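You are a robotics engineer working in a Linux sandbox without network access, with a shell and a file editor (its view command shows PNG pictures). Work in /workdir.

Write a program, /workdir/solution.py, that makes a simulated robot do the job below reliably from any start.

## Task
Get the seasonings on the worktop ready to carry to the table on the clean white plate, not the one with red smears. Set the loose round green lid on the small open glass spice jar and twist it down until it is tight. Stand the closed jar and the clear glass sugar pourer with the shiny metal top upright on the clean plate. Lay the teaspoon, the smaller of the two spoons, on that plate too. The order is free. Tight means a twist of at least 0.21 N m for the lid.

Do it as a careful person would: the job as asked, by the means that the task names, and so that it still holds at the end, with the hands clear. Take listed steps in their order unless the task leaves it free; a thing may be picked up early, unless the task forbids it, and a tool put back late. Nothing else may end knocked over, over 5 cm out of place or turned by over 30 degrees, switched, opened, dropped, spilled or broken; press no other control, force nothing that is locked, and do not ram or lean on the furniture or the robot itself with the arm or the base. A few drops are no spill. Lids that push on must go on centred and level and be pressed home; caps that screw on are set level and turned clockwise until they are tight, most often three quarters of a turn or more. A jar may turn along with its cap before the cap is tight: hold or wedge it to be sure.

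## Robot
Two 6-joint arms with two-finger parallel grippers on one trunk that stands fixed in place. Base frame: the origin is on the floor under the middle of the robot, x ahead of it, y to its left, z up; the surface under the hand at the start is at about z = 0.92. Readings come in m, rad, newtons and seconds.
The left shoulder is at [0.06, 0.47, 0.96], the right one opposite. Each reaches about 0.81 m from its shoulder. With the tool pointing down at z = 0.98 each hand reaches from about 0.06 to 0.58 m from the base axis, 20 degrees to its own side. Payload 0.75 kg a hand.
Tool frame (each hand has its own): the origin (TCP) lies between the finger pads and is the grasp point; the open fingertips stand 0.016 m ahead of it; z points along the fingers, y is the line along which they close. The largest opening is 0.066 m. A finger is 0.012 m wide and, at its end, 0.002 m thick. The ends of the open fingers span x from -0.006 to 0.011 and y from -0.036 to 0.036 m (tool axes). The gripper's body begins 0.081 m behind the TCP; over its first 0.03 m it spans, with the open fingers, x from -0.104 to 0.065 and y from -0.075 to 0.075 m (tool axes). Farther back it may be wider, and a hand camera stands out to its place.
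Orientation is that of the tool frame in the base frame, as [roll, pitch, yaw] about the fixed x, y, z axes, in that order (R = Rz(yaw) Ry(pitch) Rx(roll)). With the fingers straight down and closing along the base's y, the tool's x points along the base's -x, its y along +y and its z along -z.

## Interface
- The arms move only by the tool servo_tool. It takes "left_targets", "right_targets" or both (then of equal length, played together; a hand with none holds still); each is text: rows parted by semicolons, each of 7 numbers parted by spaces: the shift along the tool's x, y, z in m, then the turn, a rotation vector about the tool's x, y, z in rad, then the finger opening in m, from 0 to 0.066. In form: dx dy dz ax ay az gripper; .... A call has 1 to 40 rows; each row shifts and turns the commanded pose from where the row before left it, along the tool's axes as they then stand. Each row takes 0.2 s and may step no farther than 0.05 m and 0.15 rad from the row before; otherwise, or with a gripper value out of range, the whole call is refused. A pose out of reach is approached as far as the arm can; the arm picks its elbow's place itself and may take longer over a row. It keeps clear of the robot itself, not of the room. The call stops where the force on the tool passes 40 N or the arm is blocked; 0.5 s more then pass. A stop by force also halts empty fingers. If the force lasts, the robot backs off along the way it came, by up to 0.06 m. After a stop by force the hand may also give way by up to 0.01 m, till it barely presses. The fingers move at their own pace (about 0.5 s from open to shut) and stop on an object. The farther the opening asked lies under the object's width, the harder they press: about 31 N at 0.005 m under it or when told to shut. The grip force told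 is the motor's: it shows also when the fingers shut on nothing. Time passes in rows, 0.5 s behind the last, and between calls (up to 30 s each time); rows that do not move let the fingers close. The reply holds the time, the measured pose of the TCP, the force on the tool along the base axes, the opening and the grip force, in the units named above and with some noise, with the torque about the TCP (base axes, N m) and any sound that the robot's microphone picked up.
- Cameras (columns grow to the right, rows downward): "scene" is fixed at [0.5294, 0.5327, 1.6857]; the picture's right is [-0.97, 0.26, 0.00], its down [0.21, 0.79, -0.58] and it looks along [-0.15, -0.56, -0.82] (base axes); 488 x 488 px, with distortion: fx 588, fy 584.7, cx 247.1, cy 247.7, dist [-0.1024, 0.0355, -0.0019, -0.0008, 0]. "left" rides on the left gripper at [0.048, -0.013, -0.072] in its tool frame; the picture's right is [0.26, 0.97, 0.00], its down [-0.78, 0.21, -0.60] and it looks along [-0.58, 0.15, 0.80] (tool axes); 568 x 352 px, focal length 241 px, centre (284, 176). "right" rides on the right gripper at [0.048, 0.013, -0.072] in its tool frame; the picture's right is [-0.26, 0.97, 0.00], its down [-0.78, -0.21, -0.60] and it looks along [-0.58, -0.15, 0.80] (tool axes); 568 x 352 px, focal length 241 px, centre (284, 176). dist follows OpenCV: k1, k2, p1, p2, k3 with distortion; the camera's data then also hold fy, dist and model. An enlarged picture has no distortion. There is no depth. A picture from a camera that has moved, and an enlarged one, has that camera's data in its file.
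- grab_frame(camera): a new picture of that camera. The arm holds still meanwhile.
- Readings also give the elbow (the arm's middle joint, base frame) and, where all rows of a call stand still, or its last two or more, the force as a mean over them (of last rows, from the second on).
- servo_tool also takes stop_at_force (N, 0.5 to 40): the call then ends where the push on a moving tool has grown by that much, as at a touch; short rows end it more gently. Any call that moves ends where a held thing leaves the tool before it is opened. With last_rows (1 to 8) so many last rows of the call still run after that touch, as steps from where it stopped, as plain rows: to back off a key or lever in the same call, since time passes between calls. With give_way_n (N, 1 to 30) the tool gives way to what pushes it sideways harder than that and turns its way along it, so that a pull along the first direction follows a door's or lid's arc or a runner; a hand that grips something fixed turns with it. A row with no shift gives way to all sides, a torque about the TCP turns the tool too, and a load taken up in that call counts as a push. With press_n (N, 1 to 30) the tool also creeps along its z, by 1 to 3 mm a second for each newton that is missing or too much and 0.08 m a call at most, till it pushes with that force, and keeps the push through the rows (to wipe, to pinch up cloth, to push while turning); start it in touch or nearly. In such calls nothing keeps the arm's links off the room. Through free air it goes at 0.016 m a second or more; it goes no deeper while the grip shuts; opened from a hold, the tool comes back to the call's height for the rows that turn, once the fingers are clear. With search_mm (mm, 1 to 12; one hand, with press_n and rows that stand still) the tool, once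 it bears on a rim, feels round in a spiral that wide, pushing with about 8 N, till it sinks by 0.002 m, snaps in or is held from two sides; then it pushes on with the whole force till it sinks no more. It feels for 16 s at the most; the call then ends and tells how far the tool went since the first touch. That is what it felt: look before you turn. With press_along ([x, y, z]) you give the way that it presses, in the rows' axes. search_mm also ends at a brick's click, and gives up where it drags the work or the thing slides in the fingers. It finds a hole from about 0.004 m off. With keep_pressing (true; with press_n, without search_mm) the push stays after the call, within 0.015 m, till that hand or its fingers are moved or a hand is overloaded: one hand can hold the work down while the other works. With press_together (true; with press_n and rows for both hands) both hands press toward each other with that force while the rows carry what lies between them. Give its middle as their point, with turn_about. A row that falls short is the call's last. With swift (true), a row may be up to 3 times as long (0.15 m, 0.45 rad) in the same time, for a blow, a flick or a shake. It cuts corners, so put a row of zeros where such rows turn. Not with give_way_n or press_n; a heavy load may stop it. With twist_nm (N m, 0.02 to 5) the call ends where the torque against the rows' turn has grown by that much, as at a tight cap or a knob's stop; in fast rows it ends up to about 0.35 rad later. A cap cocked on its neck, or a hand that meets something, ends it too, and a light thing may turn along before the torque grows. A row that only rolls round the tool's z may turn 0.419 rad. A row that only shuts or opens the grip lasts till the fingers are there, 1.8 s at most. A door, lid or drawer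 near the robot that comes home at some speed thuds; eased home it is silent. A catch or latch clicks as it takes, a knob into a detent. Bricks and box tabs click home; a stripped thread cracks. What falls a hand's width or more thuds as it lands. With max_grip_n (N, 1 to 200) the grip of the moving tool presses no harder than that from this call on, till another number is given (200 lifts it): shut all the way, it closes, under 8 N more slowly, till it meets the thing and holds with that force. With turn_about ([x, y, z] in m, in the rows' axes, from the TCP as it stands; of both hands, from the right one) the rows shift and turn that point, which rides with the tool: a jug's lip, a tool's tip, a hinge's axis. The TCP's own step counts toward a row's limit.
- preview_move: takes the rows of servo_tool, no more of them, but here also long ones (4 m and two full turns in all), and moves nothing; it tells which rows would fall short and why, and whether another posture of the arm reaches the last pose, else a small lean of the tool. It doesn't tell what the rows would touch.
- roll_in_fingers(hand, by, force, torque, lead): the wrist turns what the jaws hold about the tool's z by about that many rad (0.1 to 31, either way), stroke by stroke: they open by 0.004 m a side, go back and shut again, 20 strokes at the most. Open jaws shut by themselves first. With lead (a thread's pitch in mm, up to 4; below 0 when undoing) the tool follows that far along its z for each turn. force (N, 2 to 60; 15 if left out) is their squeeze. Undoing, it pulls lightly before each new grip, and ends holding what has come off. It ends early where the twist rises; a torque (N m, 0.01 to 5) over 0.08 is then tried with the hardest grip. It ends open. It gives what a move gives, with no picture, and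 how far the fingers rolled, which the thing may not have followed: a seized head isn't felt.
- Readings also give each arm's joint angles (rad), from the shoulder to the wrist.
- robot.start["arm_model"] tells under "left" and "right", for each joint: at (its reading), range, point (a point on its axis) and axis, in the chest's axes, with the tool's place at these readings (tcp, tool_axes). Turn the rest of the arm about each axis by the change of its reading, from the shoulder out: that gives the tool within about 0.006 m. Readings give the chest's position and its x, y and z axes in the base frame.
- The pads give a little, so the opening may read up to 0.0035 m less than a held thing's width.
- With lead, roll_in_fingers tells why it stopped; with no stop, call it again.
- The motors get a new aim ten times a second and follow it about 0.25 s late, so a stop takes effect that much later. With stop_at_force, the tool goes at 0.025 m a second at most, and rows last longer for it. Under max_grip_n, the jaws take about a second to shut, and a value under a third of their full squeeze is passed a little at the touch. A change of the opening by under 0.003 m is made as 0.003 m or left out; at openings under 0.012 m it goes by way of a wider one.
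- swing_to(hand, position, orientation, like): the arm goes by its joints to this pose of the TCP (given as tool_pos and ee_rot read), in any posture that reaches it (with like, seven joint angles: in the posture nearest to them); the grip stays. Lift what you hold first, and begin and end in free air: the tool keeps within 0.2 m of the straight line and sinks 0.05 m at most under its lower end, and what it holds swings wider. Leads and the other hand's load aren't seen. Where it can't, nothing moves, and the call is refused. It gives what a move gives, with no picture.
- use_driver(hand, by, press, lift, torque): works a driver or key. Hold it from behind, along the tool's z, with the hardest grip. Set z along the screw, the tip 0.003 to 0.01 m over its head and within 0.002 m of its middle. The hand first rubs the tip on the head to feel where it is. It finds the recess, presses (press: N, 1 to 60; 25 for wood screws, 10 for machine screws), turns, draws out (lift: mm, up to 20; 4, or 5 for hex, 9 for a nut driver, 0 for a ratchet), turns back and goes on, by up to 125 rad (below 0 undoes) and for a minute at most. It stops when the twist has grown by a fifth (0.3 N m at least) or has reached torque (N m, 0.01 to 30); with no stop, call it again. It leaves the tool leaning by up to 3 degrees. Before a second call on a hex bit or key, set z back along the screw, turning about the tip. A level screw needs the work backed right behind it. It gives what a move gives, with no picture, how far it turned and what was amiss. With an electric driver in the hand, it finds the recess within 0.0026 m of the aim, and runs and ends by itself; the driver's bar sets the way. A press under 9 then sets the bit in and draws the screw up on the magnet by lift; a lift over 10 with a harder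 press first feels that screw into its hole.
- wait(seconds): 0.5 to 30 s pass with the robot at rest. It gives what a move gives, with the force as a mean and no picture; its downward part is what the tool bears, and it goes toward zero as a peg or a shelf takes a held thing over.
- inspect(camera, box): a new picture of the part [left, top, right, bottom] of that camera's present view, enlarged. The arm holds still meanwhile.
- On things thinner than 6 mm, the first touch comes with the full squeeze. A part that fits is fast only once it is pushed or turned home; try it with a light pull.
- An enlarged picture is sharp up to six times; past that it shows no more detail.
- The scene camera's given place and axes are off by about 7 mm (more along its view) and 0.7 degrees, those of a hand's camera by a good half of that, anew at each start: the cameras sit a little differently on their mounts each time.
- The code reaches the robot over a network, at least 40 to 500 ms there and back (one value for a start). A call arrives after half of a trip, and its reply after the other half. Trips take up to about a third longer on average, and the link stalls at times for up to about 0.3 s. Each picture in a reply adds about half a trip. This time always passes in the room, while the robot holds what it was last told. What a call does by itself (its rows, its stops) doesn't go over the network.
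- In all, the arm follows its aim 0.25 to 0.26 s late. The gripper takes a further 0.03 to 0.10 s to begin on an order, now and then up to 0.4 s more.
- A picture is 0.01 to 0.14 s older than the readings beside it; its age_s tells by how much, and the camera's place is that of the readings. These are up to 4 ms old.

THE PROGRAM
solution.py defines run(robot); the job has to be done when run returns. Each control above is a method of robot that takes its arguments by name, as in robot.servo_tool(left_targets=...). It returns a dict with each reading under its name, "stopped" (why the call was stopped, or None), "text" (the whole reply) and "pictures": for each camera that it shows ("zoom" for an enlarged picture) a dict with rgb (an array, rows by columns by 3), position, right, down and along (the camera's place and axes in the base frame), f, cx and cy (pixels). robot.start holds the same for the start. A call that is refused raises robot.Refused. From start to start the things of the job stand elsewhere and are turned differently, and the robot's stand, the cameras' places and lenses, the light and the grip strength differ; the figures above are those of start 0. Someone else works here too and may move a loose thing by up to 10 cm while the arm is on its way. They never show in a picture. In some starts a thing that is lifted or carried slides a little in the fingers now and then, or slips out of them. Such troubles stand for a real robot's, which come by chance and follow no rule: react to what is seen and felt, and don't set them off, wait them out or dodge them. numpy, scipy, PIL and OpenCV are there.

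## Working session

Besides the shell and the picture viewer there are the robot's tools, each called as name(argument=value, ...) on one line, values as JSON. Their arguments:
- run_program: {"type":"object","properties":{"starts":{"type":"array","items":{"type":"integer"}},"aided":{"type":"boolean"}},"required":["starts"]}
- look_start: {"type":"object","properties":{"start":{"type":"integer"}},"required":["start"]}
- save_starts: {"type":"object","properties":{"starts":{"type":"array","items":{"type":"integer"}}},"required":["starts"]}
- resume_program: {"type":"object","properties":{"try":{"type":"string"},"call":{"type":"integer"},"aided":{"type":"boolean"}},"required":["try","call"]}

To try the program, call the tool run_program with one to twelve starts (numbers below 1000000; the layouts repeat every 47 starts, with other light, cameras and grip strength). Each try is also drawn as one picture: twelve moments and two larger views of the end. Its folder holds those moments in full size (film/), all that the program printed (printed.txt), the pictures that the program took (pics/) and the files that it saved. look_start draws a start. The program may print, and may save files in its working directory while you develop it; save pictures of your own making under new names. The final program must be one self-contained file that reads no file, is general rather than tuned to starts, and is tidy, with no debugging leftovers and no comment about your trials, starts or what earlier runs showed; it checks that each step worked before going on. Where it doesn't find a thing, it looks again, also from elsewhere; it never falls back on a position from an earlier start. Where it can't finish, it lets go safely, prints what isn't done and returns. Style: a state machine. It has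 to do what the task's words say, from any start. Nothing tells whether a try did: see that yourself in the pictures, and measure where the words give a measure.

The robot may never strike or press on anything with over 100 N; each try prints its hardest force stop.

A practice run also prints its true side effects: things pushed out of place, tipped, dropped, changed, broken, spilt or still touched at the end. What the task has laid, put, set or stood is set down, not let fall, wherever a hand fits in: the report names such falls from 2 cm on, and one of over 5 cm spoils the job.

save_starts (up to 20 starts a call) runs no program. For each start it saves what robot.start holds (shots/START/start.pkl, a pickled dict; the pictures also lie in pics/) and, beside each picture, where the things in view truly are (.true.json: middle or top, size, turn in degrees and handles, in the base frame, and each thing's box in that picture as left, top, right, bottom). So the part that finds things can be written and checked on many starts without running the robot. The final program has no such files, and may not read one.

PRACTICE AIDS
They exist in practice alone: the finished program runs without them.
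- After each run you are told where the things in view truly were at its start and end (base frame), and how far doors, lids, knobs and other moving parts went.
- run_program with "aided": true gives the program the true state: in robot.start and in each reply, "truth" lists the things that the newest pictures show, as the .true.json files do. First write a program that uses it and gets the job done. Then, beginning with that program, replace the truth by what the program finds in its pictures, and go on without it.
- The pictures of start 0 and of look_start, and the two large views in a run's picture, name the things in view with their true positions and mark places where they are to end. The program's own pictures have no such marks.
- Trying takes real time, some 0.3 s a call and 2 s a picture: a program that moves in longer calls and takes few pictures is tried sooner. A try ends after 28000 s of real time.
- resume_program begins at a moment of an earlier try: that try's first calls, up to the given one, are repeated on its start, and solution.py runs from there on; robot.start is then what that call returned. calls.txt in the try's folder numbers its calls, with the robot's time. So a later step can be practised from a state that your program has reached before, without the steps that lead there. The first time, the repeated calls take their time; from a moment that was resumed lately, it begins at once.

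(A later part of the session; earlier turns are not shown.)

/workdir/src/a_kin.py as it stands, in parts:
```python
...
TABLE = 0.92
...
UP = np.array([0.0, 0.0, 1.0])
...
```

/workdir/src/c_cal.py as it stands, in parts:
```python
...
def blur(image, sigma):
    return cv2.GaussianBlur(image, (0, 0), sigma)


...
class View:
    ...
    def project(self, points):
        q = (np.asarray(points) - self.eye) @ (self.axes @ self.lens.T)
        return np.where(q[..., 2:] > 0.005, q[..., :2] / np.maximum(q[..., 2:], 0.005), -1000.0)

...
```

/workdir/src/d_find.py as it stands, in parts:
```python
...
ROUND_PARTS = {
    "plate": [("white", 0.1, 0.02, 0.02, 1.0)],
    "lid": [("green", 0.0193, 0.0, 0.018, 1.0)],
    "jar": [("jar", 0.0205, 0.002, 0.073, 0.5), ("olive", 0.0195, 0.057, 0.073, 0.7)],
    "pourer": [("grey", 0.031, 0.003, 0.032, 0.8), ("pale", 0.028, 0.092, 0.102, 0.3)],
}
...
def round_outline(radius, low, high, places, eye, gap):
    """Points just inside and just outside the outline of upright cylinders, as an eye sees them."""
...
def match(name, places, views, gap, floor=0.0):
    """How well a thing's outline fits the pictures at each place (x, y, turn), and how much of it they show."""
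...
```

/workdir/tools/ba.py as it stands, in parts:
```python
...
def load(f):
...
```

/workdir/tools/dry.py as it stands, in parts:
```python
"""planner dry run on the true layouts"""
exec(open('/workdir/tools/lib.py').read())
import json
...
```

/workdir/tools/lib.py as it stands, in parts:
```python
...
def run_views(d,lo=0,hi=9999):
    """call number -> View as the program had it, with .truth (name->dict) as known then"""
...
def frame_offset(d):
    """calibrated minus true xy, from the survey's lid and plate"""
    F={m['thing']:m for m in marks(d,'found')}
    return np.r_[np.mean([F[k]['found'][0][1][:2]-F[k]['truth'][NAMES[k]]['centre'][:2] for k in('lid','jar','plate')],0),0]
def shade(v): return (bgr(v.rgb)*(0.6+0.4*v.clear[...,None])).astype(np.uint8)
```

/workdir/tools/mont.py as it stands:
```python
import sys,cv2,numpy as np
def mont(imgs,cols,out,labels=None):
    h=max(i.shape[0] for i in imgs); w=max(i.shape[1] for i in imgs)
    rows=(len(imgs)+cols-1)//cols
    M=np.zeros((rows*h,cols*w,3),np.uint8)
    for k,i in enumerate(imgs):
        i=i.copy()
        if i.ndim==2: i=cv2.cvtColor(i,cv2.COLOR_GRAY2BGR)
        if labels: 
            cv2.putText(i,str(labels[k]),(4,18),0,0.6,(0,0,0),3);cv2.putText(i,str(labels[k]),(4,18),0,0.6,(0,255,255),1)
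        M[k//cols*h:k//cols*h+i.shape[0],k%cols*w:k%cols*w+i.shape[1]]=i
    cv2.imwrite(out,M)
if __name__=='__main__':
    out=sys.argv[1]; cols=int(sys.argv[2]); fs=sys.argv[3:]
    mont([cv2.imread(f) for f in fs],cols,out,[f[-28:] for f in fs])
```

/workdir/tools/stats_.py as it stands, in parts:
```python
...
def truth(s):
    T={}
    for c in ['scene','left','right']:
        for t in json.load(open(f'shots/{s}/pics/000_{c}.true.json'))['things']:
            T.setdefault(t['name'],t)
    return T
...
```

View /workdir/view/a.png

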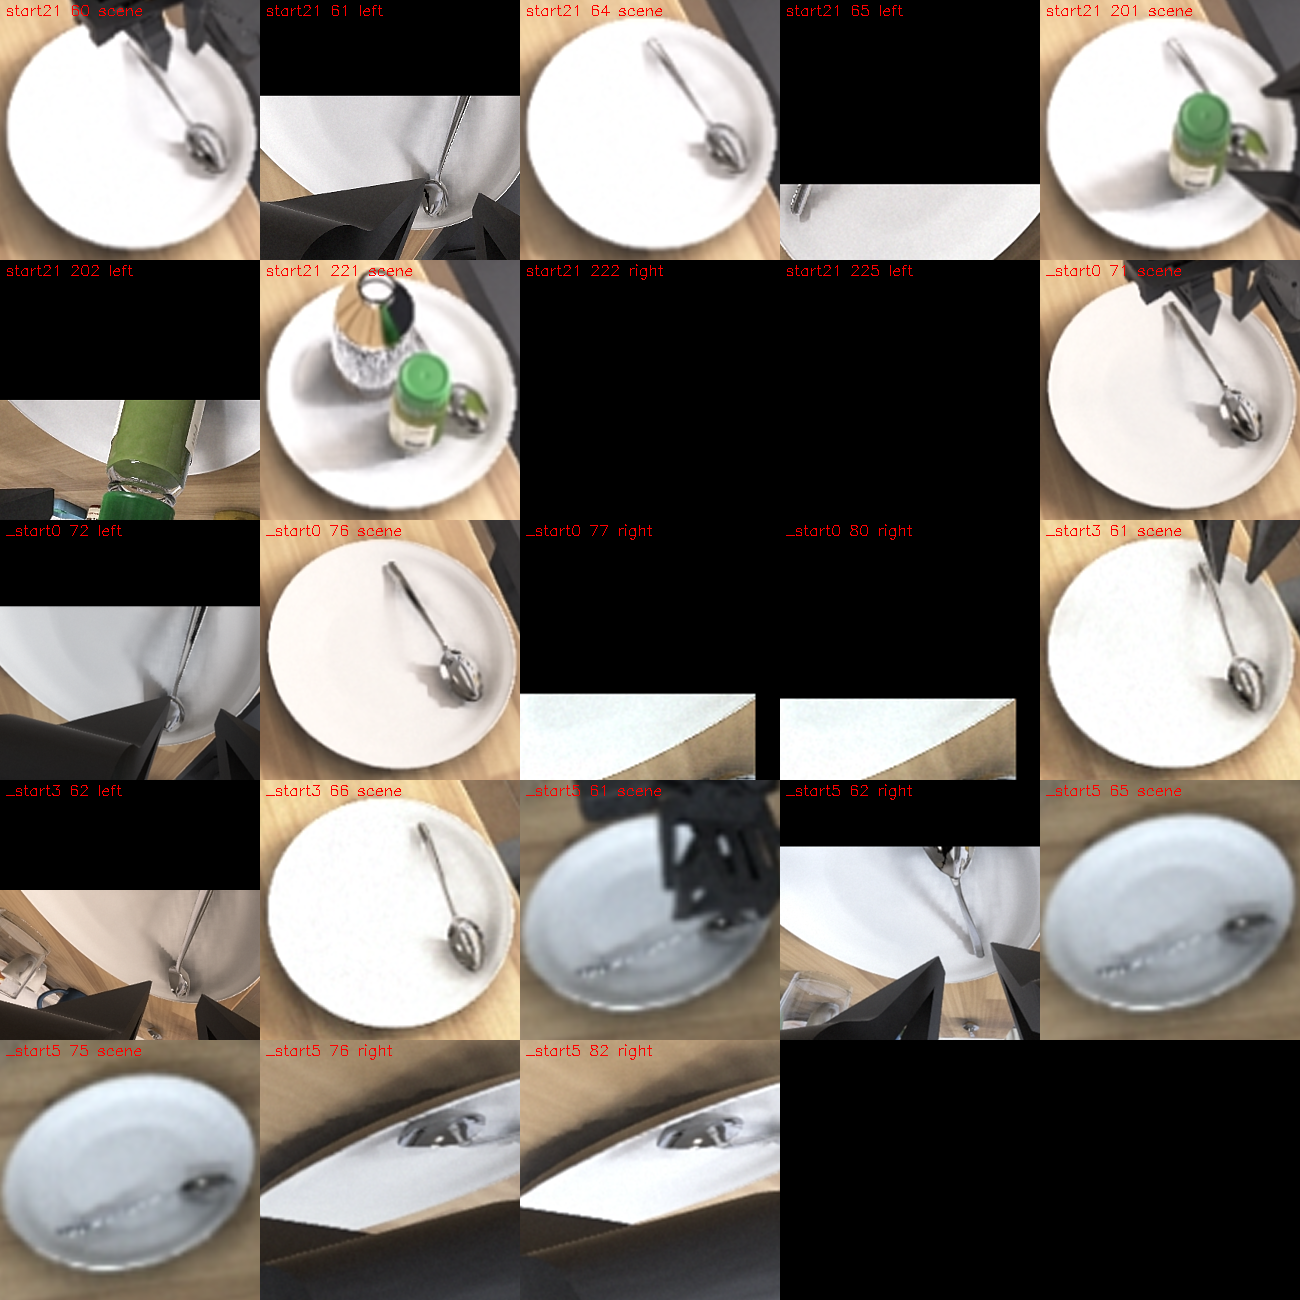

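```bash
cd /workdir && cat > /tmp/v4.py <<'E'
exec(open('/workdir/tools/lib.py').read())
ims=[]
for d,cs,name in [('runs/012_start3',[90,93],'jar'),('runs/012_start21',[187,209],None),('runs/012_start3',[67,70],'jar')]:
    V=run_views(d,min(cs)-2,max(cs)+2); off=frame_offset(d)
    print([(c,v.side) for c,v in V.items()])
    for c in cs:
        c=min([k for k in V if V[k].side!='scene'],key=lambda k:abs(k-c))
        nm=name or ('jar' if c<200 else 'pourer')
        v=V[c]; im=shade(v); p=(np.array(v.truth[nm]['centre'])+off)*[1,1,0]
        for colour,radius,low,high,w in ROUND_PARTS[nm]:
            i,o=round_outline(radius,low,high,p[None],v.eye-TABLE*UP,0.004)
            for pts,col in((i,(0,0,255)),(o,(255,0,0))):
                for u in v.project(pts[0]+TABLE*UP): cv2.circle(im,tuple(np.round(u).astype(int).tolist()),2,col,-1)
        cv2.putText(im,'%s %d %s %.2f'%(d[-7:],c,v.side,match(nm,p[None],[v],.004)[0][0]),(5,15),0,.5,(0,255,255),1)
        cm=np.dstack([v.colours['grey'],v.colours['olive'],v.colours['white']])*255
        ims.append(np.hstack([im,cm.astype(np.uint8)]))
cv2.imwrite('view/a.png',cv2.resize(np.vstack(ims),None,fx=.75,fy=.75,interpolation=cv2.INTER_AREA))
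E
python3 /tmp/v4.py
```

```text
[(88, 'scene'), (89, 'left'), (91, 'scene'), (92, 'left')]
[(194, 'scene'), (195, 'left'), (201, 'scene'), (202, 'left'), (206, 'scene'), (207, 'right'), (209, 'scene'), (210, 'right')]
[(66, 'scene'), (67, 'right'), (69, 'scene'), (70, 'right')]
```

View /workdir/view/a.png

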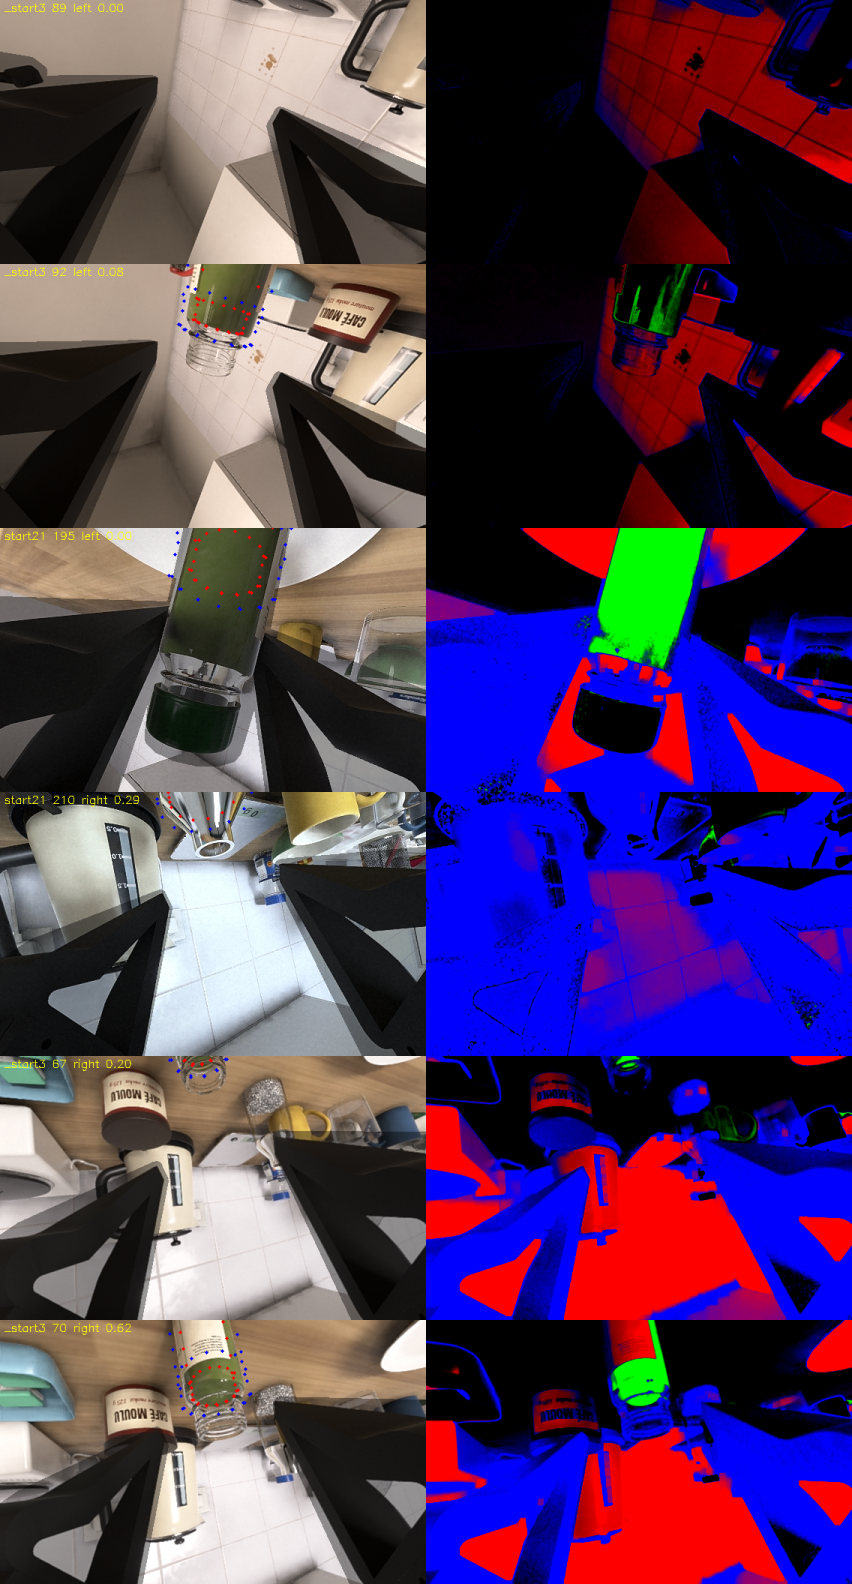

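```bash
cd /workdir && cat > /tmp/v5.py <<'E'
exec(open('/workdir/tools/lib.py').read())
for s in range(40):
    st=pickle.load(open(f'shots/{s}/start.pkl','rb')); P=st['pictures']; p=P['scene']
    d=np.linalg.norm(np.array(p['position'])-[.45,0,.92])
    print(s,list(P),np.round(p['position'],2),p['rgb'].shape[:2],round(p['f']),'mm/px %.1f'%(1000*d/p['f']),P['left']['rgb'].shape[:2],round(P['left']['f']),'head' if 'head' in st['text'] else '', 'dist' if p.get('dist') is not None else '')
E
python3 /tmp/v5.py; grep -l zoom -r runs/*/pics/*.json 2>/dev/null | head -3; ls runs/004_start0/pics | head
```

```text
0 ['scene', 'right', 'left'] [0.53 0.53 1.69] (488, 488) 588 mm/px 1.6 (352, 568) 241  dist
1 ['scene', 'right', 'left'] [0.3  0.61 1.67] (488, 488) 484 mm/px 2.0 (352, 568) 241  dist
2 ['scene', 'right', 'left'] [ 0.69 -0.46  1.47] (488, 488) 505 mm/px 1.5 (352, 568) 241  dist
3 ['scene', 'right', 'left'] [0.59 0.48 1.71] (488, 488) 463 mm/px 2.0 (352, 568) 241  dist
4 ['scene', 'right', 'left'] [0.41 0.86 2.02] (488, 488) 588 mm/px 2.4 (352, 568) 241  dist
5 ['scene', 'right', 'left'] [-0.12 -0.01  1.51] (488, 488) 256 mm/px 3.2 (352, 568) 241 head dist
6 ['scene', 'right', 'left'] [-0.11  0.89  1.63] (488, 488) 588 mm/px 2.2 (352, 568) 241  dist
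7 ['scene', 'right', 'left'] [0.42 0.92 1.7 ] (488, 488) 588 mm/px 2.1 (352, 568) 241  dist
8 ['scene', 'right', 'left'] [ 0.62 -0.5   1.59] (488, 488) 515 mm/px 1.7 (352, 568) 241  dist
9 ['scene', 'right', 'left'] [0.5  0.63 1.6 ] (488, 488) 531 mm/px 1.7 (352, 568) 241  dist
10 ['scene', 'right', 'left'] [0.32 0.53 1.72] (488, 488) 463 mm/px 2.1 (352, 568) 241  dist
11 ['scene', 'right', 'left'] [0.63 0.58 1.52] (488, 488) 528 mm/px 1.6 (352, 568) 241  dist
12 ['scene', 'right', 'left'] [ 0.28 -0.9   1.69] (488, 488) 588 mm/px 2.0 (352, 568) 241  dist
13 ['scene', 'right', 'left'] [0.22 0.64 1.77] (488, 488) 588 mm/px 1.8 (352, 568) 241  dist
14 ['scene', 'right', 'left'] [0.54 0.51 1.61] (488, 488) 463 mm/px 1.9 (352, 568) 241  dist
15 ['scene', 'right', 'left'] [0.52 0.54 1.63] (488, 488) 428 mm/px 2.1 (352, 568) 241  dist
16 ['scene', 'right', 'left'] [0.39 0.66 1.64] (488, 488) 493 mm/px 2.0 (352, 568) 241  dist
17 ['scene', 'right', 'left'] [0.52 0.56 1.64] (488, 488) 540 mm/px 1.7 (352, 568) 241  dist
18 ['scene', 'right', 'left'] [-0.5  -1.05  1.82] (488, 488) 588 mm/px 2.9 (352, 568) 241  dist
19 ['scene', 'right', 'left'] [0.41 0.91 1.8 ] (488, 488) 588 mm/px 2.2 (352, 568) 241  dist
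20 ['scene', 'right', 'left'] [0.7  0.69 1.57] (488, 488) 588 mm/px 1.7 (352, 568) 241  dist
21 ['scene', 'right', 'left'] [0.49 0.46 1.73] (488, 488) 410 mm/px 2.3 (352, 568) 241  dist
22 ['scene', 'right', 'left'] [0.47 1.09 2.22] (488, 488) 588 mm/px 2.9 (352, 568) 241  dist
23 ['scene', 'right', 'left'] [ 0.3  -0.63  1.52] (488, 488) 455 mm/px 1.9 (352, 568) 241  dist
24 ['scene', 'right', 'left'] [ 0.52 -1.12  2.14] (488, 488) 588 mm/px 2.8 (352, 568) 241  dist
25 ['scene', 'right', 'left'] [-0.27 -0.49  1.33] (488, 488) 438 mm/px 2.2 (352, 568) 241  dist
26 ['scene', 'right', 'left'] [ 0.24 -0.48  1.71] (488, 488) 434 mm/px 2.2 (352, 568) 241  dist
27 ['scene', 'right', 'left'] [ 0.25 -0.57  1.49] (488, 488) 535 mm/px 1.5 (352, 568) 241  dist
28 ['scene', 'right', 'left'] [0.76 0.72 1.51] (488, 488) 411 mm/px 2.4 (352, 568) 241  dist
29 ['scene', 'right', 'left'] [ 0.19 -0.46  1.61] (488, 488) 498 mm/px 1.7 (352, 568) 241  dist
30 ['scene', 'right', 'left'] [-0.19  0.58  1.37] (488, 488) 574 mm/px 1.7 (352, 568) 241  dist
31 ['scene', 'right', 'left'] [0.52 0.77 1.87] (488, 488) 588 mm/px 2.1 (352, 568) 241  dist
32 ['scene', 'right', 'left'] [ 0.55 -0.5   1.56] (488, 488) 476 mm/px 1.7 (352, 568) 241  dist
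33 ['scene', 'right', 'left'] [0.35 0.57 1.7 ] (488, 488) 459 mm/px 2.1 (352, 568) 241  dist
34 ['scene', 'right', 'left'] [ 0.84 -0.48  1.49] (488, 488) 502 mm/px 1.7 (352, 568) 241  dist
35 ['scene', 'right', 'left'] [-0.29 -0.83  2.14] (488, 488) 588 mm/px 2.8 (352, 568) 241  dist
36 ['scene', 'right', 'left'] [ 0.56 -0.77  1.84] (488, 488) 588 mm/px 2.0 (352, 568) 241  dist
37 ['scene', 'right', 'left'] [0.74 0.74 1.49] (488, 488) 481 mm/px 2.0 (352, 568) 241  dist
38 ['scene', 'right', 'left'] [-0.13 -0.7   1.77] (488, 488) 588 mm/px 2.1 (352, 568) 241  dist
39 ['scene', 'right', 'left'] [ 0.63 -0.66  1.51] (488, 488) 502 mm/px 1.8 (352, 568) 241  dist
000_left.json
000_left.png
000_right.json
000_right.png
000_scene.json
000_scene.png
004_scene.json
004_scene.png
005_zoom.json
005_zoom.png
```

```bash
cd /workdir && cat runs/004_start0/pics/004_scene.json; echo; cat runs/004_start0/pics/005_zoom.json; echo; python3 -c "
from PIL import Image; import glob
for f in sorted(glob.glob('runs/004_start0/pics/*zoom.png')): print(f, Image.open(f).size)"; grep -n inspect runs/004_start0/calls.txt | head; ls runs/012_start21; du -sh runs
```

```text
{"position": [0.5294, 0.5327, 1.6857], "right": [-0.9656, 0.2602, 0.0], "down": [0.2121, 0.787, -0.5794], "along": [-0.1507, -0.5594, -0.8151], "f": 588.0, "cx": 247.1, "cy": 247.7, "fy": 584.7, "dist": [-0.1024, 0.0355, -0.0019, -0.0008, 0], "model": "radial", "age_s": 0.14}
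{"position": [0.5294, 0.5327, 1.6857], "right": [-0.9656, 0.2602, 0.0], "down": [0.2121, 0.787, -0.5794], "along": [-0.1507, -0.5594, -0.8151], "f": 1948.7, "cx": 287.7, "cy": 693.7, "age_s": 0.122}
runs/004_start0/pics/005_zoom.png (488, 488)
runs/004_start0/pics/006_zoom.png (488, 488)
runs/004_start0/pics/007_zoom.png (488, 488)
runs/004_start0/pics/008_zoom.png (488, 488)
runs/004_start0/pics/009_zoom.png (488, 488)
runs/004_start0/pics/010_zoom.png (488, 488)
runs/004_start0/pics/011_zoom.png (488, 488)
runs/004_start0/pics/012_zoom.png (488, 488)
4:4 9.8 s inspect
5:5 10.3 s inspect
6:6 10.8 s inspect
7:7 11.2 s inspect
8:8 11.7 s inspect
9:9 12.1 s inspect
10:10 12.6 s inspect
11:11 13.1 s inspect
calls.txt
film
film.png
log.pkl
pics
printed.txt
solution.py
569M	runs
```

```bash
cd /workdir && cat > /tmp/v6.py <<'E'
exec(open('/workdir/tools/lib.py').read())
for d in ['runs/012_start3','runs/012_start21']:
    V=run_views(d)
    for side in('left','right','scene'):
        o=[]
        for c,v in V.items():
            if v.side!=side: continue
            red, light, blue = np.moveaxis(np.log(blur(v.rgb.astype(np.float32), 0.8) + 4), 2, 0)[:,::4,::4]
            warm, green = red - blue, light - 0.67 * red - 0.33 * blue
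            r,cc=np.indices(red.shape)*4; rays=np.dstack([cc,r,np.ones_like(r)])@np.linalg.inv(v.lens).T@v.axes.T
            hit=v.eye+rays*(TABLE-v.eye[2])/np.minimum(rays[...,2:],-1e-3)
            on=(abs(hit[...,0]-.5)<.2)&(abs(hit[...,1])<.5)&(v.clear[::4,::4]>0)
            w=on&(warm > 0.22) & (warm < 0.8) & (abs(green + 0.03) < 0.1) & (light > 4.3)
            o.append('%d:%.2f/%.2f/%.1f(%.0f%%)'%(c,np.median(warm[w]),np.median(green[w]),np.median(light[w]),w.mean()*100) if w.any() else '%d:-'%c)
        print(d,side,' '.join(o[::2] if side=='scene' else o))
L=pickle.load(open('runs/012_start3/log.pkl','rb'))
r=[r for n,k,r in L if n=='servo_tool' and 'search_mm' in k][0]; print({k:v for k,v in r.items() if 'touch' in k or k=='stopped'}, list(r))
E
python3 /tmp/v6.py
```

```text
runs/012_start3 left 6:0.62/-0.06/5.0(20%) 8:0.64/-0.07/4.8(22%) 10:0.63/-0.06/4.8(33%) 12:0.64/-0.06/4.9(24%) 14:0.63/-0.07/4.8(18%) 16:0.65/-0.06/4.8(26%) 18:0.63/-0.06/4.9(27%) 20:0.63/-0.06/4.9(20%) 22:0.62/-0.06/4.9(24%) 46:0.63/-0.06/4.7(20%) 49:0.62/-0.07/4.7(39%) 56:0.51/-0.08/4.6(10%) 62:0.53/-0.08/4.6(16%) 89:- 92:0.59/-0.07/4.8(3%) 107:0.50/-0.07/4.8(5%) 112:0.50/-0.07/4.8(4%) 116:0.50/-0.07/4.8(4%) 138:0.41/-0.07/4.8(4%)
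runs/012_start3 right 25:0.54/-0.05/5.2(24%) 27:0.49/-0.03/5.3(31%) 29:0.54/-0.05/5.1(33%) 31:0.52/-0.04/5.1(28%) 33:0.51/-0.05/5.0(16%) 35:0.52/-0.05/4.9(21%) 37:0.50/-0.04/5.2(35%) 39:0.52/-0.05/5.1(24%) 41:0.54/-0.05/4.9(29%) 67:0.50/-0.05/4.9(13%) 70:0.51/-0.05/4.8(21%) 77:0.51/-0.05/5.0(27%) 84:0.51/-0.05/4.9(27%) 99:0.46/-0.04/5.2(37%) 102:0.49/-0.03/5.3(46%) 108:0.48/-0.01/5.3(28%) 113:0.47/-0.01/5.4(29%) 117:0.48/-0.02/5.3(30%) 139:0.49/-0.04/5.3(33%)
runs/012_start3 scene 43:0.47/-0.02/5.2(26%) 48:0.47/-0.03/5.2(24%) 61:0.45/-0.02/5.2(24%) 69:0.44/-0.02/5.2(23%) 83:0.45/-0.02/5.2(24%) 91:0.47/-0.03/5.2(23%) 101:0.47/-0.03/5.2(21%)
runs/012_start21 left 6:0.47/-0.04/4.9(24%) 8:0.46/-0.04/4.9(22%) 10:0.47/-0.04/4.9(34%) 12:0.47/-0.04/5.0(28%) 14:0.48/-0.04/4.8(14%) 16:0.48/-0.04/4.8(17%) 18:0.47/-0.04/5.0(31%) 20:0.47/-0.04/4.8(22%) 22:0.46/-0.04/4.8(28%) 46:0.45/-0.04/4.9(24%) 49:0.44/-0.04/5.1(32%) 55:0.36/-0.03/5.1(0%) 61:0.41/-0.04/5.0(1%) 65:0.47/-0.04/4.9(29%) 91:- 94:0.31/-0.04/4.7(2%) 113:0.36/-0.05/4.8(3%) 119:0.36/-0.05/4.7(4%) 123:0.37/-0.05/4.7(3%) 144:0.38/-0.05/4.6(3%) 170:0.38/-0.05/4.7(3%) 181:0.48/-0.05/4.7(7%) 184:0.46/-0.04/4.9(18%) 195:0.42/-0.04/5.0(16%) 202:0.42/-0.04/4.9(17%) 225:0.47/-0.05/4.9(8%)
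runs/012_start21 right 25:0.36/0.00/5.2(24%) 27:0.36/-0.00/5.2(24%) 29:0.37/-0.00/5.1(34%) 31:0.36/0.00/5.0(26%) 33:0.36/-0.00/5.0(13%) 35:0.36/-0.00/5.0(22%) 37:0.34/0.00/5.2(32%) 39:0.36/0.00/5.1(22%) 41:0.35/-0.00/4.9(22%) 69:0.34/-0.01/4.9(17%) 72:0.34/-0.00/4.8(20%) 80:0.33/-0.00/5.1(22%) 86:0.34/-0.00/4.8(20%) 100:0.34/0.00/5.2(21%) 103:0.35/0.00/5.3(31%) 114:0.35/0.00/5.3(22%) 120:0.35/0.00/5.3(22%) 124:0.34/0.00/5.3(22%) 145:0.34/0.00/5.3(23%) 171:0.33/0.01/5.3(21%) 207:0.32/0.05/4.8(0%) 210:0.34/0.04/4.8(0%) 216:0.37/0.00/5.0(6%) 222:0.35/-0.00/4.9(9%)
runs/012_start21 scene 43:0.45/-0.04/5.2(22%) 48:0.45/-0.04/5.1(22%) 60:0.45/-0.04/5.2(22%) 68:0.45/-0.04/5.2(21%) 79:0.44/-0.04/5.2(20%) 90:0.44/-0.04/5.2(21%) 99:0.45/-0.04/5.1(20%) 180:0.44/-0.04/5.2(20%) 194:0.44/-0.04/5.2(22%) 206:0.44/-0.03/5.2(20%) 215:0.44/-0.03/5.3(22%) 224:0.44/-0.04/5.2(23%)
{'stopped': 'stopped in row 5 (right hand): it sank and bears again, or is held from two sides; the commanded pose is now the measured one', 'the right tool went since the first touch': [0.0019, 0.0021, -0.012]} ['stopped', 'text', 'clock', 'left_tool_pos', 'left_ee_rot', 'left_contact_force', 'left_mean force', 'left_torque', 'left_gripper_width', 'left_gripper_force', 'left_joint angles', 'left_elbow', 'right_tool_pos', 'right_ee_rot', 'right_contact_force', 'right_mean force', 'right_torque', 'right_gripper_width', 'right_gripper_force', 'right_joint angles', 'right_elbow', "right joints allow a turn about the tool's z of", 'the right tool went since the first touch', 'chest position', 'chest axes', 'stopped in row 5 (right hand)', 'truth', 'pictures']
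```

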